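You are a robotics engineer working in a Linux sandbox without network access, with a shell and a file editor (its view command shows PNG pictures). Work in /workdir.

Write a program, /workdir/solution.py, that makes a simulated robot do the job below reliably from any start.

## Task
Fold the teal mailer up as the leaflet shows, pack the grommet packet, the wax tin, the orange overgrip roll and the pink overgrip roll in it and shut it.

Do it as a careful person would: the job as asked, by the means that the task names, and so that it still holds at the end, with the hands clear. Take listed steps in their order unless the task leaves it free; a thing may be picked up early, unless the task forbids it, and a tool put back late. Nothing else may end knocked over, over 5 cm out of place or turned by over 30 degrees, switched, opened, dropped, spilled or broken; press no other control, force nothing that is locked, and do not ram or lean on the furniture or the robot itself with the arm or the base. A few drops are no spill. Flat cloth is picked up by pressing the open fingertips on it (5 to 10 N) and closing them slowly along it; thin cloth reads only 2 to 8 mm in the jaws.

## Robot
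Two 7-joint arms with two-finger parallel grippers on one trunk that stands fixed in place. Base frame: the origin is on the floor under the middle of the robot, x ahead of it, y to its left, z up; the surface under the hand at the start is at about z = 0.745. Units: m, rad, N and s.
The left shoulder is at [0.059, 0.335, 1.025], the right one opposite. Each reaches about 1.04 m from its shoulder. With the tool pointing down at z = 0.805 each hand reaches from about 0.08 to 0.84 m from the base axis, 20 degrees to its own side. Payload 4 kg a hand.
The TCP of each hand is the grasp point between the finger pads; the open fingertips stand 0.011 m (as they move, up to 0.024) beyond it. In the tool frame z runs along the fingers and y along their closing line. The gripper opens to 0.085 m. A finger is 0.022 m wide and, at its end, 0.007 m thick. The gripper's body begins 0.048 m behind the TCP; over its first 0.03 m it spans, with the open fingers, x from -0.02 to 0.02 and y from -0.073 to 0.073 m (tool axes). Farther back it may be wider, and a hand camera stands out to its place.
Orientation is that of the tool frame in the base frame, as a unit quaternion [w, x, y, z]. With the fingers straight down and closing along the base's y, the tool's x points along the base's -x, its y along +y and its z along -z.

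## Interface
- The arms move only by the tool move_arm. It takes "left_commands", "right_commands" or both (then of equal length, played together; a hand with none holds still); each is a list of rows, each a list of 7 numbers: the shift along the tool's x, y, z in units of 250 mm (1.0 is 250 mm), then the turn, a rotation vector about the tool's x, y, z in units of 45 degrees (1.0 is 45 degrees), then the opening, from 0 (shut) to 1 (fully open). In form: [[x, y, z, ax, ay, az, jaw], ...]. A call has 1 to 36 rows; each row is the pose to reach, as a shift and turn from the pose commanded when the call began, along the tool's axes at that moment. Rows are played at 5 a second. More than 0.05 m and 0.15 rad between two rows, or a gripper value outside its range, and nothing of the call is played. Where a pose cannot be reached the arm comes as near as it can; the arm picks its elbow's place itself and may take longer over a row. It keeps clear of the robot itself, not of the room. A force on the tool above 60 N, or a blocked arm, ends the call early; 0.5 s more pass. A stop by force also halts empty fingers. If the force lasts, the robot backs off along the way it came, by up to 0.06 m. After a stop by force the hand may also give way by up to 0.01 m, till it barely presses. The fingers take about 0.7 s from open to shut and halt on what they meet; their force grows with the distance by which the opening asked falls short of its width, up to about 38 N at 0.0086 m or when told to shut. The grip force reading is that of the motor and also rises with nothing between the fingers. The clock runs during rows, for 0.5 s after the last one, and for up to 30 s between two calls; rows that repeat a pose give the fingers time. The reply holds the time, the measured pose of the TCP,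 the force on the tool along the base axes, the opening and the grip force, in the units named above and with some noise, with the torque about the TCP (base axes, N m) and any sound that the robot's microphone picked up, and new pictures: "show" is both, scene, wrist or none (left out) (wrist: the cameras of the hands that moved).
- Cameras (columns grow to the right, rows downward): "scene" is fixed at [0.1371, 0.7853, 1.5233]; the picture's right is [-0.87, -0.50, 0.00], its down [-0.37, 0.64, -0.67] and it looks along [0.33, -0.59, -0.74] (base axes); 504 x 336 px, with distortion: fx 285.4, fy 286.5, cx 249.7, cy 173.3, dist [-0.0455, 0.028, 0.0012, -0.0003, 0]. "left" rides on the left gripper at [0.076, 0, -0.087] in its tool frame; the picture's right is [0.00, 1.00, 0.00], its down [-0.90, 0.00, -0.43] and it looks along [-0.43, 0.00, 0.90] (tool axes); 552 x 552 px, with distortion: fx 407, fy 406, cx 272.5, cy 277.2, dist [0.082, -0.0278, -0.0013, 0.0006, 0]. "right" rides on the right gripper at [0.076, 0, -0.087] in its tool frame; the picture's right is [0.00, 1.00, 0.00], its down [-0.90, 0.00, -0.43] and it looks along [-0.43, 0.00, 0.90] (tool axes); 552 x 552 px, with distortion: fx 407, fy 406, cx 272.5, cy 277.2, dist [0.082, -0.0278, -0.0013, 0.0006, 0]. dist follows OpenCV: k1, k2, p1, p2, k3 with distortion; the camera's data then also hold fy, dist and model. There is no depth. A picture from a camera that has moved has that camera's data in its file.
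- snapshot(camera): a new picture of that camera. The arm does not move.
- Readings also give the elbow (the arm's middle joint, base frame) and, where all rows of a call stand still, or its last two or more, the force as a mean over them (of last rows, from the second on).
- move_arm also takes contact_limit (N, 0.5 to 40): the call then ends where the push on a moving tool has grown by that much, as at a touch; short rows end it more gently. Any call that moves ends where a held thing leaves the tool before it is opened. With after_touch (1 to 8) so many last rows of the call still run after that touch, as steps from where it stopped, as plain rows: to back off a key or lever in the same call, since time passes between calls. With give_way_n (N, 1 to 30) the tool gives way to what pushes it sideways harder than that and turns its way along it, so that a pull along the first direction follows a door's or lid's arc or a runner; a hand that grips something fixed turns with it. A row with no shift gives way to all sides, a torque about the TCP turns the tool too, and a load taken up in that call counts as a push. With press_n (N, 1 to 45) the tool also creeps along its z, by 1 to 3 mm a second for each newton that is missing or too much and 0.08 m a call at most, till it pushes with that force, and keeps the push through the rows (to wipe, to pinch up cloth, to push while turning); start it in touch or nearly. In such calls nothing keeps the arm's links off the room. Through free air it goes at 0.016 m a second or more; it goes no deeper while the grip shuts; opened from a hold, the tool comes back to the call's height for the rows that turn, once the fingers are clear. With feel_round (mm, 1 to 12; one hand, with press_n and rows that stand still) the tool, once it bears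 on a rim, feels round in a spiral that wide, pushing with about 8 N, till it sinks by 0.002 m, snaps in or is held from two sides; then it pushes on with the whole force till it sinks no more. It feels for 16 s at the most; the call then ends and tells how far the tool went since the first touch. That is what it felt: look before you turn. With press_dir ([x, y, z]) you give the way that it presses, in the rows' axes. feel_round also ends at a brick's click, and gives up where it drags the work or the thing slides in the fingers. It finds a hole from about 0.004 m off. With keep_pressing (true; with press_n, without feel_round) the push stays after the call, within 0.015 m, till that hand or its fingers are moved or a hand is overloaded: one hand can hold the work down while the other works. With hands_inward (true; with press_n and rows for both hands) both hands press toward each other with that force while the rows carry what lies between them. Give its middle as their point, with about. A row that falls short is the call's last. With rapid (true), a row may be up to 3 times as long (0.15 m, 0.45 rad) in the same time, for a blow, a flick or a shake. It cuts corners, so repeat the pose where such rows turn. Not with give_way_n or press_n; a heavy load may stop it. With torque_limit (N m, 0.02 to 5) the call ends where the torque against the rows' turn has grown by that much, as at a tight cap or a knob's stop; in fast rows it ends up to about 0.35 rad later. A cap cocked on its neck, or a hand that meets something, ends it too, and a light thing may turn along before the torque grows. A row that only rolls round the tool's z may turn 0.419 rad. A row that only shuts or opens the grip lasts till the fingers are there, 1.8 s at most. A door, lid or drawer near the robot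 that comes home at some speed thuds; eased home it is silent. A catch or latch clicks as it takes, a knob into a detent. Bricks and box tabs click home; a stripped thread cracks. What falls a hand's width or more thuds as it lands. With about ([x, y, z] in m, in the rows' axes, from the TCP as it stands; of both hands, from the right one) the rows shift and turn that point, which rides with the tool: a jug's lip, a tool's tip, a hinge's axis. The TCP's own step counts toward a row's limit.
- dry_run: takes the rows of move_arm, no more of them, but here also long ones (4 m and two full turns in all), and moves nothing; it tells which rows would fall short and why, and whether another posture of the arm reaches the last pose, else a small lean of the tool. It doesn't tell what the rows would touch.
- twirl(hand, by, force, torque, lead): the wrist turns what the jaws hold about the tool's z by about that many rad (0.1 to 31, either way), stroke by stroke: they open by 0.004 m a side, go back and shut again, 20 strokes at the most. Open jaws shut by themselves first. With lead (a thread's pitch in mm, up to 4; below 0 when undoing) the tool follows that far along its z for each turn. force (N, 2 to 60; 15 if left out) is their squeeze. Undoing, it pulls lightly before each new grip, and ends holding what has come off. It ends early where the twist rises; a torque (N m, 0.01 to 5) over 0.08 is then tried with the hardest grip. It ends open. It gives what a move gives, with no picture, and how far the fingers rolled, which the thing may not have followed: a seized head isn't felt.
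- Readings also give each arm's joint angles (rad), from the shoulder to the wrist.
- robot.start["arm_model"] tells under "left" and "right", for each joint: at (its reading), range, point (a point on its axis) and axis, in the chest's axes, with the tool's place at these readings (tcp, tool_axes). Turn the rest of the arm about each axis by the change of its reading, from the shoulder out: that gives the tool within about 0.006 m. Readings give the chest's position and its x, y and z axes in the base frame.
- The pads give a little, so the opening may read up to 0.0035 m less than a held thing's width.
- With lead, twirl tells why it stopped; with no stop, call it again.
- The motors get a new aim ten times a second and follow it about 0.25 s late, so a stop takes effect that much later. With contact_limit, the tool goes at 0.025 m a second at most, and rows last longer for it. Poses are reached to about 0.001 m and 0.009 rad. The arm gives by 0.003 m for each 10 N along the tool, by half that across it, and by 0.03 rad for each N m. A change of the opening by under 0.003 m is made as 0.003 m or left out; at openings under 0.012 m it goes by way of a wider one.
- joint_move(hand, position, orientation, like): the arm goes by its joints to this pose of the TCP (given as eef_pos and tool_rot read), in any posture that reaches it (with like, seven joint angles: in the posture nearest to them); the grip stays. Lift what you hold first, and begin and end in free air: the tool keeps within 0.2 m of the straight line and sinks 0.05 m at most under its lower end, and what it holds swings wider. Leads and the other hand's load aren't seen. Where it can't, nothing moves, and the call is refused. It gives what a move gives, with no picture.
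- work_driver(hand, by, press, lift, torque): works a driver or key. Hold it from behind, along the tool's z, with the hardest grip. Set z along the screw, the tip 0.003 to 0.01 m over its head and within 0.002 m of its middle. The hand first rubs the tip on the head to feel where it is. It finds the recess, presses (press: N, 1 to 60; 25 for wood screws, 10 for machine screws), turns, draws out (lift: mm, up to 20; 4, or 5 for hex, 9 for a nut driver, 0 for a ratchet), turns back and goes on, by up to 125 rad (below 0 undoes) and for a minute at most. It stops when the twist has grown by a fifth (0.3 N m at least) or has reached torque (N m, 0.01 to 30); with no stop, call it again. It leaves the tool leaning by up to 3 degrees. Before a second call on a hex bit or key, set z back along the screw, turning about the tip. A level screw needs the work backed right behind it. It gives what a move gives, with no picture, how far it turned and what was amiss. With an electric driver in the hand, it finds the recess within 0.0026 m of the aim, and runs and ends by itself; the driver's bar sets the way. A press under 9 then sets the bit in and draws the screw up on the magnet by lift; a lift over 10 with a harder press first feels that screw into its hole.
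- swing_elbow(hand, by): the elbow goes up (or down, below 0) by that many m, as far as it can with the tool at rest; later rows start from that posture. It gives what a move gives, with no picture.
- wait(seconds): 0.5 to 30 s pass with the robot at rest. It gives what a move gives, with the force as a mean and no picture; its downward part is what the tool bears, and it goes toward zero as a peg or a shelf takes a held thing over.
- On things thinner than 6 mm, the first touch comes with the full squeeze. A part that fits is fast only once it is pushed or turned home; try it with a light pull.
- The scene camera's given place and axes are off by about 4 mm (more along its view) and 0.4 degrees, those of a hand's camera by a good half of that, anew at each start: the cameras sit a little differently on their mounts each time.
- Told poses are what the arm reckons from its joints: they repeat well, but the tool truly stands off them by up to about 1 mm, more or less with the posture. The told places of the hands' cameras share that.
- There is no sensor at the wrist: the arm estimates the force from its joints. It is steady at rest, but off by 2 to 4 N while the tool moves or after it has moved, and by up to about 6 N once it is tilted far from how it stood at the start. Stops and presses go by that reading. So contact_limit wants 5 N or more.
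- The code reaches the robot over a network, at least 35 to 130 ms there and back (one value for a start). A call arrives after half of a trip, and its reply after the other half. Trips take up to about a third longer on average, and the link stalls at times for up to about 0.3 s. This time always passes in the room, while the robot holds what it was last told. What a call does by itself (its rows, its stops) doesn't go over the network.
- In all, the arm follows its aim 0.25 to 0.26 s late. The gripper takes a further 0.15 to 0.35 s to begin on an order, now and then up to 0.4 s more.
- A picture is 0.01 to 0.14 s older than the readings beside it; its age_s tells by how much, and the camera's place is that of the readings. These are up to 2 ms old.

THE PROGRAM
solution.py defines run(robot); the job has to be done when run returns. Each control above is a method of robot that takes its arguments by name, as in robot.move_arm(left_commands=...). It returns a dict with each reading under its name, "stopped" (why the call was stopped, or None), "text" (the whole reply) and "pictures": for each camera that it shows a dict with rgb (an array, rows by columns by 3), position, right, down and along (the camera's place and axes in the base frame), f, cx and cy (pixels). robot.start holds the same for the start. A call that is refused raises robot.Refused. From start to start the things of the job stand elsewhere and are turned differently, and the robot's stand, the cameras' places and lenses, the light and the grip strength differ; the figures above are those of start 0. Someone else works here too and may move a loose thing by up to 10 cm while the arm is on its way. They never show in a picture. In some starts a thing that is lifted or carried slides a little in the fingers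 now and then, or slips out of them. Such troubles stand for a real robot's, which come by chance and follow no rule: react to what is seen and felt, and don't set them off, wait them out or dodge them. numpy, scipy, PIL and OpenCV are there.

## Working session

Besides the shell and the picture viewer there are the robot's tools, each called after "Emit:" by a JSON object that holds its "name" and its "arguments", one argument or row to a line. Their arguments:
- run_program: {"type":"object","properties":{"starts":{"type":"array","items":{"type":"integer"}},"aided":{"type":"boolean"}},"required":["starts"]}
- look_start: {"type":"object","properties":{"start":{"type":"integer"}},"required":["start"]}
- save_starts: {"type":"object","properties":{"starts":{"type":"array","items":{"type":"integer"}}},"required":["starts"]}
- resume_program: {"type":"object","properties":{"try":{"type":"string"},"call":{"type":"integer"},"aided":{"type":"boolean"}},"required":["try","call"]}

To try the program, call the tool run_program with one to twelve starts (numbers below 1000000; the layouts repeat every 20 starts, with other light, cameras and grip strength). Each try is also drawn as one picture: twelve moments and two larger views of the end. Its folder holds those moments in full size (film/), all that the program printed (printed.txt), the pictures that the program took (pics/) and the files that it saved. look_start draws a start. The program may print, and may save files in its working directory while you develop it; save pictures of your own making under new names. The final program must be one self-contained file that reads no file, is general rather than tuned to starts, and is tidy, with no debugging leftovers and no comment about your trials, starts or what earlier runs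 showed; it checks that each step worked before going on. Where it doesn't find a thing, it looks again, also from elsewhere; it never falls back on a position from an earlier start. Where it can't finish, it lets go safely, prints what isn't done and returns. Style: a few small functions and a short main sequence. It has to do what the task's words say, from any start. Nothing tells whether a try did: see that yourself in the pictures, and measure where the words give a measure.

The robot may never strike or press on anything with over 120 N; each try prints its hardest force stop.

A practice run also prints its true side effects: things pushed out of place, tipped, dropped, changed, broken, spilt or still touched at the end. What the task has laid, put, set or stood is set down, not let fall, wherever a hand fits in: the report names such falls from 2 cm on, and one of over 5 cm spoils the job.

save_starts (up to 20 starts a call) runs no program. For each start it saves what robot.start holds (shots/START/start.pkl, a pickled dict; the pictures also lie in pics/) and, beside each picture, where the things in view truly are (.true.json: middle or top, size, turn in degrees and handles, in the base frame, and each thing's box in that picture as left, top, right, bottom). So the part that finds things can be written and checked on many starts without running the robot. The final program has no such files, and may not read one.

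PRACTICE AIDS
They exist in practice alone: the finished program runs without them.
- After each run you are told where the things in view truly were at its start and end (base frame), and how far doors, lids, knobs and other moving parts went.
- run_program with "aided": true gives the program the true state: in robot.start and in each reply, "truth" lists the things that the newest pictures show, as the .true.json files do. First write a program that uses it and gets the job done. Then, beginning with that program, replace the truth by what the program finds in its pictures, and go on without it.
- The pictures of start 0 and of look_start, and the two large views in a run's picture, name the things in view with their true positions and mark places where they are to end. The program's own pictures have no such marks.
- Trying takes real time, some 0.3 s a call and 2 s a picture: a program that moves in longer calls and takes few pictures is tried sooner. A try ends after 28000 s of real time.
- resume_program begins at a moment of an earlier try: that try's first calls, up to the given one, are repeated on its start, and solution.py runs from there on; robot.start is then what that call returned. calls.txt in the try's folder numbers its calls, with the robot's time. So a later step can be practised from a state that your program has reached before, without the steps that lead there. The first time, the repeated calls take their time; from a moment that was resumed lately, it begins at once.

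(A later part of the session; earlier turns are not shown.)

```bash
cd /workdir && for s in 063_start1_ 063_start6 063_start9 063_start11 063_start2; do W=330 N=30 ./lg $s 'shut_lid|fold_lid|hold_left|^==look' | sed 's/ q\[[^]]*\]//' | tail -24; done; ls -d runs/063*
```

```text
--- 063_start1_*
==look #328 t=593 cpu=0.8 TRUE x=437 y=240 yaw=-82 B=91 F=91 L=-1 lbe=83 lfe=90 lW=-3 lO=90 lT=88 lI=91 rbe=90 rfe=90 rO=90 rT=93 rI=87 | ERR x+2.9 y+0.5 yaw-0.2 lbe+7.4 rT-3.2 rI+3.4
==look #346 t=616 cpu=0.7 TRUE x=437 y=240 yaw=-82 B=91 F=91 L=-1 lbe=83 lfe=90 lW=-3 lO=90 lT=88 lI=91 rbe=90 rfe=90 rO=90 rT=93 rI=87 | ERR x+3.0 y+0.4 yaw-0.3 lbe+7.4 rT-3.2 rI+3.4
==look #365 t=641 cpu=0.8 TRUE x=437 y=240 yaw=-82 B=91 F=91 L=-1 lbe=83 lfe=90 lW=-3 lO=90 lT=88 lI=91 rbe=90 rfe=90 rO=90 rT=93 rI=87 | ERR x+2.8 y+0.4 yaw-0.2 lbe+7.4 rT-3.2 rI+3.4
==look #390 t=679 cpu=0.7 TRUE x=437 y=240 yaw=-82 B=91 F=91 L=-1 lbe=83 lfe=90 lW=-3 lO=90 lT=88 lI=91 rbe=90 rfe=90 rO=90 rT=93 rI=87 | ERR x+3.0 y+0.5 yaw-0.2 lbe+7.4 rT-3.2 rI+3.4
==look #409 t=706 cpu=0.8 TRUE x=437 y=240 yaw=-82 B=91 F=91 L=-1 lbe=83 lfe=90 lW=-3 lO=90 lT=88 lI=91 rbe=90 rfe=90 rO=90 rT=93 rI=87 | ERR x+2.9 y+0.5 yaw-0.3 lbe+7.4 rT-3.2 rI+3.4
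==look #434 t=745 cpu=0.7 TRUE x=438 y=240 yaw=-82 B=90 F=91 L=-1 lbe=83 lfe=90 lW=-3 lO=90 lT=88 lI=91 rbe=90 rfe=90 rW=-1 rO=90 rT=93 rI=87 | ERR x+2.2 y+0.7 yaw-0.1 lbe+7.4 rT-3.3 rI+3.4
==look #447 t=762 cpu=0.8 TRUE x=537 y=164 yaw=-87 B=90 F=91 L=-1 lbe=83 lfe=90 lW=-3 lO=90 lT=88 lI=91 rbe=90 rfe=90 rW=-1 rO=90 rT=93 rI=87 | ERR x+2.8 y+0.6 yaw+0.2 lbe+7.4 rT-3.3 rI+3.4
#448 fold_lid:1090 L[-128 75 204] d[-0.4 -0.2 -0.1] g34 F[0 0 0] R[128 74 204] d[0.3 -0.2 -0.6] g34 F[1 1 -1]
#454 fold_lid:1094 L[-92 -16 108] d[-0.1 0.4 0.8] g3 F[1 0 0] R[92 -15 108] d[-0.2 0.7 0.8] g3 F[0 3 4]
#457 fold_lid:1097 R[130 -43 191] d[0.1 -0.1 0.4] g43 F[1 -1 -2]
#462 hold_left_wall:1080 L[-108 40 86] d[0.1 0.3 0.6] g0 F[0 -1 0]
#466 fold_lid:1101 Lhold F[-2 -6 26] R[61 -57 152] d[-1 -0.3 -0.4] g3 F[1 1 1]
#467 fold_lid:1101 Lhold F[-1 -5 26] R[62 -51 169] d[-0.4 0.4 0.4] g3 F[-2 1 -2]
#468 fold_lid:1102 Lhold F[-1 -5 26] R[125 -53 169] d[-0.2 -0.8 0.6] g21 F[0 -1 -1]
#469 fold_lid:1103 Lhold F[-1 -4 26] R[190 -70 220] d[-0.1 0.2 0.1] g0 F[2 1 -2]
==look #476 t=837 cpu=0.8 TRUE x=545 y=165 yaw=-87 B=90 F=91 L=37 K=42 lbe=83 lfe=90 lW=86 lO=90 lT=88 lI=92 rbe=90 rfe=90 rW=86 rO=90 rT=93 rI=87 | ERR x+2.3 y-0.3 yaw+0.1 lbe+7.4 rT-3.1 rI+3.2
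#477 shut_lid:1122 R[30 -8 231] d[0.3 0.3 1.4] g76 F[2 2 -1]
#481 hold_left_wall:1080 L[-109 40 86] d[-0.6 -0 0.7] g0 F[1 0 -2]
#486 shut_lid:1129 Lhold F[-2 -4 31] R[1 -35 88] d[1.3 -2.4 0.8] g52 F[2 0 1]
#487 shut_lid:1129 Lhold F[-2 -4 31] R[1 -47 75] d[0.8 0.2 2.7] g70 F[1 0 2]
#488 shut_lid:1131 Lhold F[-2 -4 31] R[10 -40 94] d[0.2 0.4 0.3] g0 F[0 2 -1]
#489 shut_lid:1132 Lhold F[-2 -3 30] R[10 -40 65] d[-0.4 -0.1 1.6] g0 F[5 1 3]
#490 shut_lid:1133 Lhold F[-2 -3 30] R[70 -59 192] d[-0.1 0.9 0] g0 F[0 1 -4]
==look #497 t=885 cpu=0.7 TRUE x=549 y=163 yaw=-86 B=90 F=90 L=92 K=88 lbe=83 lfe=90 lW=88 lO=90 lT=89 lI=91 rbe=90 rfe=90 rW=89 rO=90 rT=92 rI=87 | ERR x+2.1 y+0.5 yaw-0.1 lbe+7.4 rI+2.6
==look #302 t=528 cpu=0.8 TRUE x=439 y=239 yaw=-82 B=91 F=91 L=-1 lbe=81 lfe=90 lW=-3 lO=90 lT=88 lI=90 rbe=90 rfe=90 rO=90 rT=92 rI=87 | ERR x+0.7 y+1.2 yaw-0.1 lbe+8.9 rT-2.8 rI+3.2
==look #327 t=564 cpu=0.8 TRUE x=439 y=239 yaw=-82 B=91 F=91 L=-1 lbe=81 lfe=90 lW=-3 lO=90 lT=88 lI=90 rbe=90 rfe=90 rO=90 rT=92 rI=87 | ERR x+0.7 y+1.5 yaw-0.1 lbe+8.9 rT-2.8 rI+3.2
==look #352 t=596 cpu=0.9 TRUE x=439 y=239 yaw=-82 B=91 F=91 L=-1 lbe=81 lfe=90 lW=-3 lO=90 lT=88 lI=90 rbe=90 rfe=90 rO=90 rT=92 rI=87 | ERR x+0.6 y+1.3 yaw-0.0 lbe+8.9 rT-2.8 rI+3.2
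==look #377 t=631 cpu=0.9 TRUE x=439 y=239 yaw=-82 B=91 F=91 L=-1 lbe=81 lfe=90 lW=-3 lO=90 lT=88 lI=91 rbe=90 rfe=90 rO=90 rT=92 rI=87 | ERR x+0.9 y+1.2 yaw-0.1 lbe+8.9 rT-2.8 rI+3.2
==look #390 t=647 cpu=0.8 TRUE x=540 y=164 yaw=-87 B=91 F=91 L=-1 lbe=81 lfe=90 lW=-3 lO=90 lT=88 lI=91 rbe=90 rfe=90 rO=90 rT=92 rI=87 | ERR x+0.4 y+1.6 yaw-0.2 lbe+8.9 rT-2.8 rI+3.2
#391 fold_lid:1090 L[-127 77 204] d[0.1 0.5 -0.3] g35 F[1 0 2] R[127 74 204] d[-0.3 0.2 0] g35 F[0 0 -1]
#397 fold_lid:1094 L[-92 -16 108] d[0.1 0.4 0.5] g3 F[-1 0 1] R[91 -16 108] d[-0.3 0.1 1.1] g3 F[-3 4 0]
#400 fold_lid:1097 R[131 -43 190] d[0.8 0.2 -0.6] g42 F[-2 -5 1]
#405 hold_left_wall:1080 L[-108 40 85] d[-0.3 0.2 -0] g0 F[0 0 2]
#409 fold_lid:1101 Lhold F[-2 -5 29] R[62 -57 152] d[0.1 -0.2 0.3] g3 F[0 -4 1]
#410 fold_lid:1101 Lhold F[-2 -4 28] R[61 -52 169] d[-0.5 -0.3 0.3] g3 F[-2 -4 1]
#411 fold_lid:1102 Lhold F[-2 -4 28] R[126 -52 169] d[0.6 -0.4 0.4] g21 F[-1 -5 1]
#412 fold_lid:1103 Lhold F[-2 -4 28] R[190 -71 220] d[0.4 -0.5 0.4] g0 F[-2 -2 -1]
==look #419 t=717 cpu=0.8 TRUE x=544 y=166 yaw=-87 B=91 F=90 L=38 K=42 lbe=81 lfe=90 lW=86 lO=90 lT=88 lI=91 rbe=90 rfe=90 rW=86 rO=90 rT=92 rI=87 | ERR x+0.6 y+1.2 yaw+0.3 lbe+8.9 rT-2.7 rI+3.0
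#420 shut_lid:1122 R[30 -9 228] d[0.3 0.5 0.3] g76 F[-1 -1 0]
#424 hold_left_wall:1080 L[-108 39 86] d[-0.2 -0.6 0.5] g0 F[0 0 0]
#428 shut_lid:1129 Lhold F[-2 -5 26] R[-1 -34 94] d[-1.3 -1.3 9.6] g55 F[1 -3 12]
#429 shut_lid:1129 Lhold F[-2 -4 26] R[1 -46 75] d[0.7 1.2 2.7] g71 F[-1 -2 3]
#430 shut_lid:1131 Lhold F[-2 -3 25] R[9 -43 95] d[-0.6 -2.5 1.6] g0 F[-2 -5 2]
#431 shut_lid:1132 Lhold F[-2 -2 25] R[10 -43 73] d[-0.1 -2.6 9.5] g0 F[0 -7 14]
#433 shut_lid:1133 L[-106 43 63] d[1.8 3.4 14.9] g0 F[-1 -2 28] R[70 -60 192] d[0.4 0.1 0.9] g0 F[-2 -1 -2]
#433 shut_lid:1133 Lhold F[-1 -2 28] R[70 -60 192] d[0.4 0.1 0.9] g0 F[-2 -1 -2]
==look #440 t=762 cpu=6.3 TRUE x=561 y=160 yaw=-79 B=90 F=90 L=76 K=41 lbe=81 lfe=90 lW=88 lO=90 lT=90 lI=91 rbe=90 rfe=90 rW=89 rO=90 rT=92 rI=88 | ERR x+1.1 y+1.0 yaw+0.4 lbe+8.9 lW+12.1 rW-25.5
==look #454 t=787 cpu=8.6 TRUE x=564 y=155 yaw=-79 B=91 F=91 L=87 K=41 lbe=81 lfe=90 lW=89 lO=90 lT=90 lI=90 rbe=90 rfe=90 rW=89 rO=90 rT=92 rI=88 | ERR x-0.9 y+0.9 yaw+0.3 F+9.0 lbe+5.2 lfe+10.4 lW-8.6 lO+3.5 lT-86.0 lI-6.8 rW-11.4 rO+3.8 rT-90.5 rI+12.5
#399 fold_lid:1094 L[-92 -16 108] d[0.1 0.1 0.4] g3 F[0 2 1] R[92 -16 108] d[0 0.2 0.5] g3 F[-3 0 3]
#402 fold_lid:1097 R[131 -43 190] d[0.6 -0.6 -0.4] g43 F[-1 -2 -2]
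#407 hold_left_wall:1080 L[-108 41 85] d[0.3 0.5 -0.4] g0 F[1 -2 0]
#412 fold_lid:1101 Lhold F[-3 -9 31] R[62 -57 152] d[0.1 -0.5 -0] g3 F[-3 -1 -3]
#413 fold_lid:1101 Lhold F[-2 -8 31] R[62 -52 168] d[0 -0.4 -0.3] g3 F[-1 -2 -3]
#414 fold_lid:1102 Lhold F[-2 -8 31] R[125 -52 168] d[-0.4 -0.2 -0.7] g21 F[-1 -4 -3]
#415 fold_lid:1103 Lhold F[-2 -7 30] R[190 -70 220] d[-0.3 -0.2 -0.4] g0 F[-1 -3 -1]
==look #422 t=740 cpu=0.8 TRUE x=544 y=164 yaw=-87 B=91 F=91 L=38 K=42 lbe=90 lfe=90 lW=86 lO=90 lT=88 lI=91 rbe=90 rfe=90 rW=86 rO=90 rT=92 rI=87 | ERR x-0.1 y-0.7 yaw-0.2 rT-2.5 rI+2.8
#423 shut_lid:1122 R[31 -9 227] d[1.4 0.9 -0.9] g75 F[0 0 -1]
#427 hold_left_wall:1080 L[-108 40 85] d[0.1 0.3 -0.6] g0 F[-1 -2 -1]
#431 shut_lid:1129 Lhold F[-1 -6 26] R[-1 -34 95] d[-1 -1.2 10.5] g55 F[1 -5 14]
#432 shut_lid:1129 Lhold F[-1 -6 26] R[1 -47 75] d[0.7 0.2 2.4] g71 F[0 -1 3]
#433 shut_lid:1131 Lhold F[-1 -6 27] R[10 -41 95] d[-0.2 -0.3 1.4] g0 F[-1 -2 2]
#434 shut_lid:1132 Lhold F[-1 -5 26] R[10 -41 73] d[0.4 -0.2 9.1] g0 F[4 -4 14]
#435 shut_lid:1133 Lhold F[-1 -5 26] R[70 -60 191] d[-0.1 -0.1 -0.2] g0 F[-1 -2 -1]
==look #442 t=784 cpu=5.9 TRUE x=548 y=162 yaw=-85 B=91 F=90 L=86 K=40 lbe=90 lfe=90 lW=88 lO=90 lT=90 lI=91 rbe=90 rfe=90 rW=89 rO=90 rT=92 rI=88 | ERR x+0.7 y-0.4 yaw-0.4
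#443 shut_lid:1122 R[30 -24 215] d[-0.1 0.6 0.2] g75 F[0 -1 -2]
#447 hold_left_wall:1080 L[-108 40 85] d[-0 0.2 0.3] g0 F[2 -3 -2]
#452 shut_lid:1129 Lhold F[-1 -8 30] R[0 -36 84] d[0 -0.2 0.6] g58 F[0 -3 0]
#453 shut_lid:1129 Lhold F[-1 -7 30] R[0 -47 72] d[-0.1 0.5 -0.3] g69 F[-1 -2 0]
#454 shut_lid:1131 Lhold F[-1 -7 31] R[10 -40 94] d[-0.2 0.6 0.4] g0 F[0 -1 0]
#455 shut_lid:1132 Lhold F[-1 -6 30] R[9 -40 73] d[-0.7 0.5 9.1] g0 F[3 -3 13]
#456 shut_lid:1133 Lhold F[-1 -6 30] R[70 -60 192] d[0.1 0.1 0.3] g0 F[-1 -1 -1]
==look #463 t=835 cpu=0.8 TRUE x=549 y=162 yaw=-86 B=91 F=91 L=86 K=40 lbe=90 lfe=90 lW=88 lO=90 lT=90 lI=90 rbe=90 rfe=90 rW=89 rO=90 rT=92 rI=88 | ERR x+0.7 y-1.0 yaw+0.1
#421 fold_lid:1094 L[-91 -16 107] d[0.5 0.2 0.1] g3 F[-1 2 2] R[92 -16 107] d[0 0.3 -0.1] g3 F[-3 0 2]
#424 fold_lid:1097 R[130 -43 189] d[0.1 0.1 -0.8] g43 F[2 -2 -4]
#429 hold_left_wall:1080 L[-107 40 85] d[0.6 0.2 0.2] g0 F[-1 -2 1]
#433 fold_lid:1101 Lhold F[-2 -7 30] R[62 -57 152] d[0.3 -0.3 0.3] g3 F[4 -5 -2]
#434 fold_lid:1101 Lhold F[-3 -6 29] R[63 -52 168] d[0.6 0 -0.1] g3 F[2 -2 -5]
#435 fold_lid:1102 Lhold F[-2 -6 29] R[125 -52 168] d[-0.3 -0.3 -0.5] g21 F[1 -3 -3]
#436 fold_lid:1103 Lhold F[-3 -5 29] R[190 -70 220] d[0.3 0.5 -0.2] g0 F[0 -1 -3]
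==look #443 t=744 cpu=0.8 TRUE x=543 y=164 yaw=-87 B=91 F=91 L=38 K=42 lbe=82 lfe=90 lW=86 lO=90 lT=88 lI=91 rbe=89 rfe=90 rW=86 rO=90 rT=93 rI=86 | ERR x+2.1 y-0.5 yaw+0.1 lbe+8.5 rT-3.8 rI+4.0
#444 shut_lid:1122 R[30 -10 229] d[0.4 0.3 1] g75 F[1 -2 -2]
#448 hold_left_wall:1080 L[-107 40 85] d[0.8 -0.3 -0.5] g0 F[0 0 1]
#452 shut_lid:1129 Lhold F[-1 -4 29] R[-1 -35 95] d[-1.1 -2 10] g54 F[0 -4 11]
#453 shut_lid:1129 Lhold F[-2 -4 29] R[1 -48 76] d[0.7 -0.7 2.9] g70 F[-1 -2 3]
#454 shut_lid:1131 Lhold F[-1 -4 28] R[10 -41 94] d[0.4 -0.3 0.8] g0 F[0 -3 2]
#455 shut_lid:1132 Lhold F[-1 -3 28] R[10 -41 72] d[-0.5 -0.4 8.4] g0 F[3 -4 14]
#456 shut_lid:1133 Lhold F[-1 -3 28] R[70 -61 191] d[0.2 -0.5 -0.2] g0 F[0 -1 -3]
==look #463 t=786 cpu=5.8 TRUE x=548 y=162 yaw=-85 B=91 F=90 L=86 K=41 lbe=82 lfe=90 lW=88 lO=90 lT=90 lI=90 rbe=89 rfe=90 rW=89 rO=90 rT=93 rI=86 | ERR x+2.0 y-0.4 yaw+0.0 lbe+8.5 rT-3.5 rI+3.7
#464 shut_lid:1122 R[30 -24 215] d[0.4 0.3 0.6] g76 F[0 -1 -2]
#468 hold_left_wall:1080 L[-108 40 85] d[0.3 0.1 -0.4] g0 F[0 -1 3]
#472 shut_lid:1129 Lhold F[-3 -6 28] R[0 -36 84] d[0.5 0.1 0.7] g58 F[1 -2 2]
#473 shut_lid:1129 Lhold F[-3 -6 28] R[0 -47 73] d[0 -0.2 0.1] g70 F[0 0 0]
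#474 shut_lid:1131 Lhold F[-3 -5 28] R[10 -39 94] d[-0.1 0.9 0.8] g0 F[-1 -2 -1]
#475 shut_lid:1132 Lhold F[-3 -5 27] R[10 -39 72] d[-0.3 1.2 8.6] g0 F[3 -3 13]
#476 shut_lid:1133 Lhold F[-3 -5 28] R[70 -60 192] d[-0.1 0.2 -0.1] g0 F[0 -1 -2]
==look #483 t=835 cpu=0.8 TRUE x=549 y=162 yaw=-85 B=91 F=90 L=86 K=41 lbe=82 lfe=90 lW=88 lO=90 lT=91 lI=90 rbe=89 rfe=90 rW=89 rO=90 rT=93 rI=86 | ERR x+2.1 y-0.3 yaw-0.3 lbe+8.5 rT-3.3 rI+3.6
runs/063_start1
runs/063_start11
runs/063_start2
runs/063_start3
runs/063_start5
runs/063_start6
runs/063_start7
runs/063_start9cat: '/workdir/runs/063_start1_*/log.txt': No such file or directory
```

```bash
cd /workdir && W=300 N=900 ./lg 063_start3 'raise_side|crease_top|roll_side|squeeze|seat|ridge|back_off|release|^==look' | sed 's/ q\[[^]]*\]//; s/lbe=[0-9]* lfe=[0-9]* lW=[-0-9]* //' | tail -32; cat runs/063_start3/printed.txt
```

```text
#234 raise_side:845 L[-224 0 65] d[-0.3 0.4 0.2] g19 F[2 1 -2] R[112 2 98] d[-1.1 -0.2 0.7] g65 F[-1 1 -1]
#238 raise_side:847 L[-184 0 44] d[-0.3 -0.2 0.6] g19 F[-1 1 -1] R[113 2 63] d[-0.9 1.4 6.3] g66 F[1 0 7]
#239 raise_side:848 L[-140 0 67] d[0.2 0.2 -0.1] g31 F[0 0 0] R[100 -1 51] d[-1.3 0.9 5] g28 F[1 1 7]
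#240 raise_side:850 R[98 0 45] d[-2.4 3.4 15.3] g15 F[3 -1 18]
#241 raise_side:852 L[-110 0 65] d[-0.3 0.4 0.2] g46 F[0 1 -3] Rhold F[3 -1 18]
#244 crease_top:867 L[-99 1 54] d[-5.5 0.7 1.5] g43 F[-8 2 1] Rhold F[3 0 18] TRUE x=452 y=318 yaw=-79 B=55 F=63 L=-1 lO=83 lT=47 lI=62 rbe=96 rfe=94 rO=36 rT=3 rI=17
#245 crease_top:868 R[100 0 53] d[-1.1 -0.1 1.5] g13 F[0 -1 1] TRUE x=453 y=313 yaw=-79 B=55 F=63 L=-1 lO=80 lT=47 lI=62 rbe=97 rfe=95 rO=36 rT=3 rI=17
#246 crease_top:869 L[-94 0 44] d[0.3 0.3 4.2] g43 F[2 2 6] Rhold F[-1 0 2] TRUE x=453 y=311 yaw=-79 B=55 F=63 L=-1 lO=76 lT=51 lI=66 rbe=97 rfe=95 rO=36 rT=3 rI=17
#247 crease_top:872 R[97 0 45] d[-3.6 3.8 15.6] g15 F[0 -1 20] TRUE x=453 y=311 yaw=-79 B=55 F=63 L=-1 lO=77 lT=51 lI=69 rbe=100 rfe=98 rO=36 rT=3 rI=17
#248 crease_top:873 L[-93 0 43] d[0.8 -0.2 0.6] g42 F[2 2 -1] Rhold F[0 -1 19] TRUE x=453 y=311 yaw=-79 B=55 F=63 L=-1 lO=77 lT=51 lI=69 rbe=100 rfe=98 rO=36 rT=3 rI=17
#249 roll_side:921 L[-84 1 43] d[5.5 1 9.9] g38 F[9 0 18] Rhold F[-1 0 19]
#251 squeeze_side:883 L[-88 0 14] d[-0.3 0.1 0.6] g33 F[1 0 0] R[97 0 44] d[-3.8 3.3 14.2] g16 F[1 0 19]
#251 squeeze_side:883 L[-88 0 14] d[-0.3 0.1 0.6] g33 F[1 0 0] Rhold F[1 0 19]
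#252 squeeze_side:886 L[-100 0 13] d[0.3 0.3 -0.2] g9 F[2 -1 -2] Rhold F[0 0 19]
#253 seat_tabs:895 R[97 -1 43] d[-4 3 13.9] g16 F[0 0 18]
#254 seat_tabs:897 L[-100 1 15] d[2 0.6 2.3] g12 F[-1 0 5] Rhold F[2 -1 20]
#255 seat_tabs:898 L[-103 0 13] d[0.1 0.2 0.1] g18 F[2 2 -3] Rhold F[0 1 19]
#256 seat_tabs:901 L[-99 0 13] d[0 0 -0.1] g9 F[2 1 -2] Rhold F[-1 1 18]
#257 seat_tabs:897 L[-100 0 16] d[1.9 0.4 2.6] g12 F[0 0 3] Rhold F[1 0 19]
#258 seat_tabs:898 L[-103 0 13] d[0.1 -0 0.1] g18 F[1 1 -3] Rhold F[0 0 18]
#259 seat_tabs:901 L[-99 0 13] d[0.1 -0.3 -0] g9 F[-1 2 -2] Rhold F[0 0 18]
#260 seat_tabs:897 L[-100 0 16] d[1.9 0.1 2.4] g12 F[1 -2 3] Rhold F[1 -1 18]
#261 seat_tabs:898 L[-103 0 13] d[0.1 0.4 0.1] g18 F[2 1 -2] Rhold F[0 0 18]
#262 seat_tabs:901 L[-100 0 13] d[-0 0.1 -0] g9 F[3 0 -1] Rhold F[-1 0 18]
#263 press_ridge:907 L[-100 0 85] d[-0.8 0.3 -1] g13 F[1 0 1] Rhold F[-1 0 18]
#268 back_off:638 L[-103 2 41] d[0.3 0.7 0.3] g10 F[1 1 -2] Rhold F[0 0 19]
#269 back_off:638 L[-99 0 109] d[3.7 -0.4 -2.2] g15 F[9 0 -6] Rhold F[-6 1 14]
#270 back_off:638 L[-104 1 191] d[-1 0.5 0.4] g16 F[-1 0 -5] Rhold F[0 -1 3]
#271 back_off:638 Lhold F[-1 1 -5] R[103 -2 29] d[1 0.3 -0.4] g13 F[0 -1 2]
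#272 back_off:638 Lhold F[1 1 -4] R[110 -2 98] d[-0.2 0.8 -0.7] g13 F[0 0 1]
#273 back_off:638 Lhold F[0 1 -2] R[113 -2 177] d[0.1 0.4 -1.3] g13 F[-1 0 0]
==look #284 t=518 cpu=14.9 TRUE x=632 y=328 yaw=-80 tilt=28 B=91 F=87 L=-1 lO=90 lT=59 lI=120 rbe=100 rfe=66 rO=-5 rT=3 rI=17 | ERR x+100.8 y-102.0 yaw-57.6 B-9.6 F-18.6 lW+3.6 lO-91.1 lT+40.2 lI-20.6 rbe-13.6 rfe+20.5 rO+75.4
Setback in 'roll_side': the holding hand met nothing.
Not done: side walls, packing, shutting (a pose was out of reach).
```

```bash
cd /workdir && for s in 063_start1 063_start2 063_start5 063_start6 063_start7 063_start9; do W=400 N=900 ./lg $s 'crease_top' | sed -E 's/ q\[[^]]*\]//g; s/(x|y|yaw|tilt|L|lbe|lfe|rbe|rfe|lW|rW)=[-0-9]* ?//g; s/crease_top//; s/[LR]hold F\[[^]]*\] //' | grep -E '^---|TRUE' | awk 'BEGIN{n=0} /^---/{print; n=0; next} {n++; if (n%5==1||n%5==3) print}' | cut -c1-200 | head -24; done
```

```text
--- 063_start1
#203 :867 L[-95 0 50] d[0.5 0.3 3.5] g46 F[-4 -3 7] TRUE B=54 F=62 lO=90 lT=40 lI=51 rO=34 rT=3 rI=16
#205 :869 L[-93 0 35] d[2.1 0.3 11.8] g50 F[0 -3 22] TRUE B=54 F=62 lO=90 lT=88 lI=37 rO=34 rT=3 rI=16
#244 :867 R[95 0 50] d[-0.2 -0.1 3.8] g48 F[1 0 6] TRUE B=91 F=91 lO=90 lT=93 lI=86 rO=90 rT=52 rI=34
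#246 :869 R[93 1 34] d[-2.2 0.7 10.8] g47 F[-3 -1 12] TRUE B=91 F=91 lO=90 lT=93 lI=86 rO=88 rT=98 rI=27
--- 063_start11
#203 :867 L[-95 0 50] d[0.3 -0.2 3.7] g47 F[-2 -1 7] TRUE B=54 F=62 lO=90 lT=50 lI=35 rO=39 rT=4 rI=18
#205 :869 L[-94 0 35] d[1.2 0.1 11.3] g50 F[1 -2 24] TRUE B=54 F=62 lO=90 lT=91 lI=32 rO=39 rT=4 rI=18
#242 :867 R[95 1 49] d[0.3 1.1 3.4] g45 F[1 -3 4] TRUE B=91 F=91 lO=90 lT=89 lI=90 rO=90 rT=54 rI=37
#244 :869 R[93 1 35] d[-2.5 1.1 11.8] g47 F[-1 -2 14] TRUE B=91 F=91 lO=90 lT=89 lI=90 rO=90 rT=98 rI=25
--- 063_start2
#227 :867 L[-95 0 51] d[-0.4 -0.3 4.5] g47 F[-1 0 11] TRUE B=54 F=62 lO=90 lT=41 lI=46 rO=40 rI=20
#229 :869 L[-94 0 34] d[1.1 -0.1 10.4] g50 F[3 2 24] TRUE B=54 F=62 lO=90 lT=98 lI=27 rO=40 rI=20
#264 :867 R[94 1 50] d[-1.2 0.9 4.1] g46 F[2 -2 4] TRUE B=91 F=91 lO=90 lT=89 lI=90 rO=90 rT=46 rI=42
#266 :869 R[93 1 35] d[-2 1 11.4] g48 F[1 -3 14] TRUE B=91 F=91 lO=90 lT=89 lI=90 rO=90 rT=98 rI=25
--- 063_start5
#225 :867 L[-97 0 51] d[-1.9 0.2 4.6] g48 F[-4 4 13] TRUE B=55 F=62 lO=90 lT=42 lI=44 rO=37 rT=3 rI=17
#227 :869 L[-94 0 34] d[1.3 0.1 10.3] g50 F[3 3 25] TRUE B=55 F=62 lO=90 lT=99 lI=26 rO=37 rT=3 rI=17
--- 063_start6
#203 :867 L[-95 0 51] d[-0.2 0.1 4.8] g47 F[-3 -2 9] TRUE B=55 F=63 lO=90 lT=32 lI=54 rO=37 rT=4 rI=15
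#205 :869 L[-94 0 35] d[0.9 0.1 11.9] g50 F[1 -1 23] TRUE B=55 F=63 lO=90 lT=90 lI=38 rO=37 rT=4 rI=15
#241 :867 R[94 0 49] d[-0.5 -0.2 2.9] g46 F[1 -2 3] TRUE B=91 F=91 lO=90 lT=89 lI=90 rO=90 rT=54 rI=31
#243 :869 R[93 0 33] d[-2.1 0.1 10] g48 F[2 -2 14] TRUE B=91 F=91 lO=90 lT=89 lI=90 rO=90 rT=99 rI=23
--- 063_start7
#204 :867 L[-94 0 49] d[1 -0.1 2.9] g46 F[-1 -3 6] TRUE B=54 F=62 lO=90 lT=56 lI=33 rO=34 rT=4 rI=17
#206 :869 L[-93 0 35] d[1.8 0 11.6] g51 F[2 -2 24] TRUE B=54 F=62 lO=90 lT=80 lI=44 rO=32 rT=4 rI=17
#312 :867 R[96 0 46] d[0.8 -0.1 0.4] g46 F[3 3 0] TRUE B=87 F=87 lO=90 lT=90 lI=89 rO=78 rT=60 rI=47
#314 :869 R[92 0 33] d[-2.9 -0.3 10] g49 F[-1 -1 11] TRUE B=87 F=87 lO=90 lT=90 lI=89 rO=83 rT=51 rI=78
#354 :867 R[95 0 47] d[0.4 -0.2 0.9] g45 F[2 3 1] TRUE B=91 F=91 lO=90 lT=89 lI=90 rO=81 rT=38 rI=70
#356 :869 R[93 0 34] d[-2.5 -0 10.8] g47 F[-2 2 14] TRUE B=91 F=91 lO=90 lT=89 lI=90 rO=83 rT=35 rI=95
#395 :867 R[96 -1 46] d[0.8 -0.7 0.3] g47 F[0 1 -1] TRUE B=91 F=91 lO=90 lT=89 lI=90 rO=78 rT=37 rI=72
#397 :869 R[94 1 36] d[-0.7 0.6 12.7] g50 F[1 -1 18] TRUE B=91 F=91 lO=90 lT=89 lI=90 rO=79 rT=31 rI=92
#436 :867 R[96 0 47] d[0.9 -0.3 0.6] g47 F[0 1 1] TRUE B=91 F=91 lO=90 lT=89 lI=90 rO=78 rT=37 rI=72
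#438 :869 R[94 0 36] d[-1.6 0.3 12.5] g50 F[0 1 16] TRUE B=91 F=91 lO=90 lT=89 lI=90 rO=79 rT=31 rI=93
#477 :867 R[95 1 46] d[0.2 0.7 0.1] g45 F[0 2 1] TRUE B=91 F=91 lO=90 lT=89 lI=90 rO=81 rT=38 rI=73
#479 :869 R[92 1 34] d[-2.7 0.7 11] g47 F[-1 0 15] TRUE B=91 F=91 lO=90 lT=89 lI=90 rO=83 rT=36 rI=93
--- 063_start9
#204 :867 L[-96 1 51] d[-0.7 0.5 4.8] g47 F[-1 0 11] TRUE B=55 F=62 lO=90 lT=29 lI=58 rO=39 rT=3 rI=14
#206 :869 L[-95 0 34] d[0.3 0.3 10.6] g50 F[2 0 25] TRUE B=55 F=62 lO=87 lT=86 lI=41 rO=39 rT=3 rI=14
#240 :867 R[95 0 49] d[-0.1 0.5 2.7] g47 F[0 -4 6] TRUE B=91 F=91 lO=90 lT=89 lI=90 rO=90 rT=57 rI=30
#242 :869 R[93 1 34] d[-2.2 0.7 10.3] g49 F[-5 -6 15] TRUE B=91 F=91 lO=90 lT=89 lI=90 rO=90 rT=99 rI=24
```

```bash
cd /workdir && grep -E '^==look' runs/063_start3/log.txt | cut -c1-260; sed -n '/^#23[0-9]/p' runs/063_start3/log.txt | cut -c1-220; ls runs/063_start3/pics | sed -n '1,200p' | grep -E '^(23[3-9]|24[0-9]|25)' | grep png | tr '\n' ' '; cat off.py
```

```text
==look #40 t=58 cpu=0.8 TRUE x=359 y=216 yaw=-75 | ERR x+1.0 y-0.2 yaw-0.3 lW+37.3
==look #61 t=99 cpu=0.8 TRUE x=362 y=204 yaw=-68 L=1 lbe=-1 lW=6 | ERR x+1.3 y-0.6 yaw-0.0 B+62.1
==look #74 t=119 cpu=0.9 TRUE x=447 y=307 yaw=-80 B=61 lbe=-1 lW=5 rbe=-1 | ERR x+1.6 y-0.3 yaw+0.1
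==look #97 t=159 cpu=0.8 TRUE x=450 y=308 yaw=-80 B=61 F=68 lbe=-1 lfe=-1 lW=5 rbe=-1 rfe=-1 | ERR x+1.1 y-0.6 yaw+0.3
==look #117 t=200 cpu=0.8 TRUE x=450 y=308 yaw=-80 B=60 F=63 lbe=-1 lfe=-1 lW=5 rbe=81 rfe=80 | ERR x+1.6 y-0.4 yaw+0.2 B-4.0
==look #138 t=242 cpu=0.8 TRUE x=451 y=309 yaw=-80 B=54 F=63 lbe=79 lfe=79 lW=5 rbe=81 rfe=80 | ERR x+1.2 y-1.1 yaw+0.3
==look #165 t=297 cpu=0.8 TRUE x=452 y=309 yaw=-80 B=55 F=63 lbe=79 lfe=79 lW=5 lO=43 lI=22 rbe=81 rfe=80 | ERR x+1.2 y-0.6 yaw+0.3 lT+3.8
==look #192 t=349 cpu=0.9 TRUE x=453 y=311 yaw=-79 B=55 F=63 lbe=79 lfe=79 lW=5 lO=43 lI=22 rbe=81 rfe=80 rO=42 rT=3 rI=17 | ERR x+1.2 y-0.6 yaw-0.3 lT+3.8
==look #233 t=416 cpu=6.8 TRUE x=452 y=318 yaw=-79 B=55 F=63 L=-1 lbe=90 lfe=79 lW=-4 lO=90 lT=49 lI=59 rbe=92 rfe=80 rO=41 rT=3 rI=17 | ERR x+1.1 y-1.1 yaw-0.4 B+10.9 F+6.9 lfe+10.6 lO-39.0 lT-28.0 lI+28.6 rbe-6.6 rfe+5.7 rO-3.9
==look #284 t=518 cpu=14.9 TRUE x=632 y=328 yaw=-80 tilt=28 B=91 F=87 L=-1 lbe=89 lfe=90 lW=-4 lO=90 lT=59 lI=120 rbe=100 rfe=66 rO=-5 rT=3 rI=17 | ERR x+100.8 y-102.0 yaw-57.6 B-9.6 F-18.6 lW+3.6 lO-91.1 lT+40.2 lI-20.6 rbe-13.6 rfe+20.5 rO+75.4
#234 raise_side:845 L[-224    0   65] d[-0.3  0.4  0.2] g19 F[ 2  1 -2] q[-1.511, 1.908, -1.916, 1.302, 0.883, 1.791, 3.002] R[112   2  98] d[-1.1 -0.2  0.7] g65 F[-1  1 -1]
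#238 raise_side:847 L[-184    0   44] d[-0.3 -0.2  0.6] g19 F[-1  1 -1] q[-1.517, 1.96, -1.876, 1.419, 0.915, 1.695, 2.957] R[113   2  63] d[-0.9  1.4  6.3] g66 F[1 0 7]
#239 raise_side:848 L[-140    0   67] d[ 0.2  0.2 -0.1] g31 F[0 0 0] R[100  -1  51] d[-1.3  0.9  5. ] g28 F[1 1 7]
234_scene.png 235_right.png 236_scene.png 237_scene.png 238_scene.png 239_scene.png 240_scene.png import json,glob,os,time,sys
from PIL import Image
from solution import *
np.set_printoptions(precision=1,suppress=True,linewidth=200)
def load(f):
    d=json.load(open(f[:-4]+'.json')); d['rgb']=np.array(Image.open(f).convert('RGB')); c=f[:-4].split('_')[-1]; g=os.path.dirname(f)+f'/000_{c}.png'; return Picture(c,d,table_grey(np.array(Image.open(g if os.path.exists(g) else f).convert('RGB'))))
def groups(run):
    "yields (kind,[files]) in order"
    F=sorted(glob.glob(f'runs/{run}/pics/*.png'),key=lambda f:int(os.path.basename(f).split('_')[0])); F=[f for f in F if not os.path.basename(f).startswith('000')]; i=0
    while i<len(F):
        n=3 if 'scene' in F[i] else 2
        yield ('check' if n==3 else 'look',F[i:i+n]); i+=n
def states(run): return [json.loads(l) for l in open(f'runs/{run}/states.txt')]
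def draw(p,st,more=()):
    im=np.uint8(np.clip(p.rgb*150,0,255)).copy(); im[~p.clear]//=2
    for s,c in ((st,(255,0,0)),*more):
        sh=mailer_shape(s)
        for face in np.split(np.int32(np.round(16*p.pixels(s,p.facing(sh)))),PANEL_ENDS[:-1]): cv2.polylines(im,[face],True,c,1,cv2.LINE_AA,4)
    return cv2.resize(im,(int(im.shape[1]*552/im.shape[0]),552))
def sheet(ims,name='v/a.png'): Image.fromarray(np.hstack(ims)).save(name)
```

```bash
cd /workdir && W=300 N=900 ./lg 063_start5 'raise_side|crease_top|roll_side|squeeze|seat|ridge|back_off|release|^==look' | sed -E 's/ q\[[^]]*\]//; s/lbe=[0-9]* lfe=[0-9]* lW=[-0-9]* //' | tail -36 | head -32; cat runs/063_start5/printed.txt
```

```text
==look #187 t=323 cpu=0.9 TRUE x=454 y=310 yaw=-80 B=55 F=63 lO=44 lI=20 rbe=81 rfe=78 | ERR x+2.1 y-0.4 yaw-0.1 lT+2.7
#208 release:608 L[-33 -5 18] d[-0.3 0.4 -0.4] g0 F[1 1 0]
#209 release:609 L[-57 -5 103] d[-0.4 0.4 0.2] g0 F[-1 1 0]
==look #214 t=378 cpu=0.8 TRUE x=455 y=312 yaw=-80 B=55 F=62 lO=44 lI=20 rbe=81 rfe=78 rO=42 rT=3 rI=17 | ERR x+2.2 y-0.7 yaw+0.4 lT+2.5
#215 raise_side:845 L[-223 0 65] d[0.2 0.4 -0.2] g21 F[0 3 4] R[109 5 101] d[0.2 0.2 -0.2] g83 F[-1 -2 -1]
#219 raise_side:847 L[-184 0 43] d[0.1 0.3 -0] g21 F[-1 3 4] R[108 4 66] d[-1 1.6 5.2] g84 F[-1 -2 6]
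#220 raise_side:848 L[-140 0 67] d[0.3 0.4 -0.3] g31 F[-1 3 3] R[100 -2 50] d[-0.8 0.5 4.6] g28 F[2 0 6]
#221 raise_side:850 R[99 0 46] d[-2.4 4.1 16.9] g14 F[2 -1 21]
#222 raise_side:852 L[-109 0 65] d[0.4 0.2 0.6] g46 F[-1 4 2] Rhold F[1 -1 20]
#225 crease_top:867 L[-97 0 51] d[-1.9 0.2 4.6] g48 F[-4 4 13] Rhold F[0 1 19] TRUE x=455 y=312 yaw=-80 B=55 F=62 lO=90 lT=42 lI=44 rbe=92 rfe=88 rO=37 rT=3 rI=17
#226 crease_top:868 R[101 0 53] d[0.1 -0 1.8] g14 F[2 -2 2] TRUE x=456 y=312 yaw=-80 B=55 F=62 lO=90 lT=52 lI=41 rbe=86 rfe=84 rO=37 rT=3 rI=17
#227 crease_top:869 L[-94 0 34] d[1.3 0.1 10.3] g50 F[3 3 25] Rhold F[1 -1 2] TRUE x=456 y=312 yaw=-80 B=55 F=62 lO=90 lT=99 lI=26 rbe=86 rfe=84 rO=37 rT=3 rI=17
#228 crease_top:872 R[98 1 48] d[-3 4.7 18] g17 F[1 0 21] TRUE x=456 y=312 yaw=-80 B=55 F=62 lO=90 lT=99 lI=26 rbe=89 rfe=87 rO=35 rT=3 rI=17
#229 crease_top:873 L[-95 0 39] d[0.1 0.3 0.2] g49 F[1 4 1] Rhold F[1 0 21] TRUE x=456 y=312 yaw=-80 B=55 F=62 lO=90 lT=93 lI=25 rbe=89 rfe=87 rO=35 rT=3 rI=17
#231 roll_side:921 L[-91 0 33] d[-1.2 0.1 0.3] g29 F[-5 1 1] R[97 0 46] d[-3.5 4.1 16.6] g17 F[-1 0 23]
#231 roll_side:921 L[-91 0 33] d[-1.2 0.1 0.3] g29 F[-5 1 1] Rhold F[-1 0 23]
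#232 squeeze_side:883 L[-89 0 15] d[-0.7 -0 1.6] g32 F[-4 1 5] Rhold F[-1 0 23]
#233 squeeze_side:886 L[-100 0 13] d[0.1 0.1 0.4] g9 F[-1 1 4] Rhold F[0 0 22]
#234 seat_tabs:895 R[97 0 46] d[-3.7 3.8 16] g17 F[0 0 22]
#235 seat_tabs:897 L[-101 0 15] d[1.5 0 2.2] g13 F[-5 0 7] Rhold F[1 0 22]
#236 seat_tabs:898 L[-103 0 13] d[0.9 0.1 -0.1] g18 F[1 2 1] Rhold F[0 1 22]
#237 seat_tabs:901 L[-100 0 13] d[0.1 -0.4 -0.1] g9 F[-2 0 3] Rhold F[-1 1 21]
#238 seat_tabs:897 L[-101 0 15] d[1.6 0.2 2.3] g13 F[-5 -3 8] Rhold F[0 0 21]
#239 seat_tabs:898 L[-104 0 13] d[0.2 -0.1 -0.3] g18 F[3 1 0] Rhold F[1 -2 19]
#240 seat_tabs:901 L[-100 0 13] d[-0.2 0.1 -0.3] g9 F[1 1 0] Rhold F[1 -2 19]
#241 seat_tabs:897 L[-101 0 16] d[1.7 0.3 2.7] g12 F[-1 -1 6] Rhold F[2 -3 17]
#242 seat_tabs:898 L[-104 0 13] d[0.1 0.1 -0.1] g18 F[1 0 2] Rhold F[1 1 17]
#243 seat_tabs:901 L[-100 0 12] d[-0.1 0 -0.5] g9 F[0 1 1] Rhold F[0 1 17]
#244 press_ridge:907 L[-99 -1 84] d[0.5 -0.9 -2] g20 F[4 2 2] Rhold F[-3 -2 16]
#249 back_off:638 L[-105 0 35] d[-0 -0.1 -0.2] g11 F[0 1 1] Rhold F[0 0 19]
#250 back_off:638 L[-101 -1 102] d[2.9 -1.2 -2.6] g19 F[11 0 -7] Rhold F[-6 -2 14]
#251 back_off:638 L[-106 0 185] d[-2 0.2 0.5] g20 F[-1 0 -2] Rhold F[2 0 3]
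Setback in 'fold_front': stopped in row 5 (left hand): the force on the tool passed its limit at 60 N (the readings are from after the stop); the commanded pose is now the measured one.
Setback in 'roll_side': the holding hand met nothing.
Not done: side walls, packing, shutting (a pose was out of reach).
```

```bash
cd /workdir && for s in runs/063_* runs/058_*; do echo $(basename $s) $(grep -E 'raise_side:8[0-9][0-9] L.* R\[|squeeze_side|seat_tabs|press_ridge|click' $s/log.txt | awk '{w=$2; sub(/:.*/,"",w); h=substr($3,1,2); c=gsub(/click/,"click"); if ($1==last) next; last=$1; printf "%s%s ", (w=="squeeze_side"?"q":w=="seat_tabs"?"s":w=="press_ridge"?"P|":w=="raise_side"?"":w), (c?"*" c:"")}'); done; W=300 N=900 ./lg 063_start7 'roll_side|squeeze|seat|ridge|back_off|^==look' | sed -E 's/ q\[[^]]*\]//; s/[LR]hold F\[[^]]*\]//' | sed -n '9,34p'; cat runs/063_start7/printed.txt
```

```text
063_start1 q q s s s s s s s s s s P| hold*2 q q s src_052 s P|
063_start11 q q s s s s s s src_052 s s P| q q s src_052 s P|
063_start2 q q s s s s src_052 s P| q q s src_052 s P|
063_start3 q q s s s s s s s s s s P| q q s s s s s s s s s s P|
063_start5 q q s s s s s s s s s s P|
063_start6 q q s s s s src_052 s P| q q s src_052 s P|
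063_start7 q q s s s s s s s s s s P| hold*2 q q s s s s s s s s s s P| q q s s s s s s s s s s P| q q s s s s s s s s s s P| q q s s s s s s s s s s P| q q s s s s s s s s s s P|
063_start9 q q s s s s src_052 s P| q q s src_052 s P|
058_start0 q q s s s s s s s src_052 s P| q q s src_052 s P|
058_start1 q q q q
058_start2 q
058_start3 q
058_start4 q q s s s s s s s s s s P| hold*2 q q s s s s s s s s s s P| q q s src_052 s P|
058_start5
058_start6 q q q q
058_start8 q q s src_052 s P| q q s s s s s s s s s s P| q q s src_052 s P|
==look #193 t=374 cpu=0.9 TRUE x=451 y=310 yaw=-80 B=54 F=62 lbe=78 lfe=80 lW=5 lO=43 lT=5 lI=16 rbe=78 rfe=78 rO=42 rT=4 rI=17 | ERR x-1.0 y-0.1 yaw+0.6
#209 roll_side:921 L[-89 0 35] d[0.7 0.3 1.7] g30 F[1 0 4] 
#210 squeeze_side:883 L[-88 0 14] d[-0.3 0.1 1.2] g34 F[0 -1 3] 
#211 squeeze_side:886 L[-100 0 13] d[-0.1 0.2 -0.4] g9 F[1 1 0] 
#212 seat_tabs:895 R[101 -4 30] d[0.2 0.3 0.2] g15 F[1 1 -1]
#213 seat_tabs:897 L[-101 1 15] d[1.8 0.8 1.5] g13 F[2 0 4] 
#214 seat_tabs:898 L[-104 -1 13] d[0.1 -0.6 -0.1] g18 F[1 0 -1] 
#215 seat_tabs:901 L[-100 0 13] d[-0.1 -0.3 -0.2] g9 F[2 0 0] 
#216 seat_tabs:897 L[-100 1 14] d[2.3 0.8 1] g13 F[1 0 4] 
#217 seat_tabs:898 L[-104 0 13] d[0.4 -0.3 0.3] g18 F[2 0 0] 
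#218 seat_tabs:901 L[-100 0 12] d[-0.5 0 -0.6] g9 F[1 1 0] 
#219 seat_tabs:897 L[-101 0 15] d[2 0.2 1.4] g13 F[1 -1 5] 
#220 seat_tabs:898 L[-103 0 13] d[0.6 -0.2 0.3] g18 F[1 0 0] 
#221 seat_tabs:901 L[-100 0 13] d[-0.4 -0.3 0.1] g9 F[1 0 0] 
#222 press_ridge:907 L[-100 0 86] d[-0.2 -0.3 0.1] g0 F[1 -1 0] 
==look #234 t=445 cpu=0.8 TRUE x=449 y=319 yaw=-80 B=54 F=62 lbe=78 lfe=90 lO=90 lT=93 lI=87 rbe=72 rfe=63 rO=20 rT=4 rI=17 | ERR x-1.0 y+0.1 yaw+0.4 B+32.7 F+26.9 lbe+12.1 lT-2.6 lI+3.3 rbe+13.9 rfe+23.1 rO-5.9
==look #254 t=486 cpu=0.9 TRUE x=450 y=323 yaw=-79 B=87 F=86 lbe=90 lfe=90 lO=90 lT=91 lI=88 rbe=72 rfe=78 rO=13 rT=4 rI=40 | ERR x-0.4 y-0.2 yaw+0.4 F+2.8 rbe+13.9 rfe+7.5 rI-21.8
==look #267 t=500 cpu=1.0 TRUE x=447 y=308 yaw=-81 B=88 F=87 lbe=90 lfe=90 lO=90 lT=90 lI=89 rbe=78 rfe=78 rO=13 rT=46 rI=40 | ERR x-0.3 y-0.7 yaw+0.1 rbe+8.4 rfe+7.5 rT-43.9 rI-21.7
#272 back_off:638 L[-32 -5 43] d[-0.2 0.4 -0.3] g14 F[1 1 0]
#273 back_off:638 L[-65 -5 105] d[-0.4 0.2 0] g14 F[1 0 0]
#274 back_off:638 L[-75 -5 183] d[-0.2 -0.2 -0.1] g14 F[2 -1 1]
#275 back_off:638 R[262 0 34] d[-0 0 -0.3] g14 F[0 0 -1]
#276 back_off:638 R[263 0 104] d[0.4 0.1 -0.6] g14 F[1 1 1]
#277 back_off:638 R[262 0 184] d[-0.2 0.1 -0.7] g14 F[0 1 0]
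==look #282 t=522 cpu=0.8 TRUE x=447 y=308 yaw=-81 B=88 F=87 lbe=90 lfe=90 lO=90 lT=90 lI=89 rbe=78 rfe=78 rO=14 rT=46 rI=40 | ERR x-0.2 y-0.6 yaw+0.1 rbe+8.3 rfe+7.5 rT-43.9 rI-21.7
==look #302 t=562 cpu=6.0 TRUE x=448 y=309 yaw=-81 B=88 F=87 lbe=90 lfe=90 lO=90 lT=90 lI=89 rbe=78 rfe=83 rO=14 rT=48 rI=33 | ERR x-0.3 y-0.5 yaw+0.5 rbe+8.3 rfe+2.7 rO+37.0 rT-3.0 rI-6.3
Setback in 'stand_side': the mailer seems to have been moved.
Not done: side walls, packing, shutting (the step 'roll_side' does not work).
```

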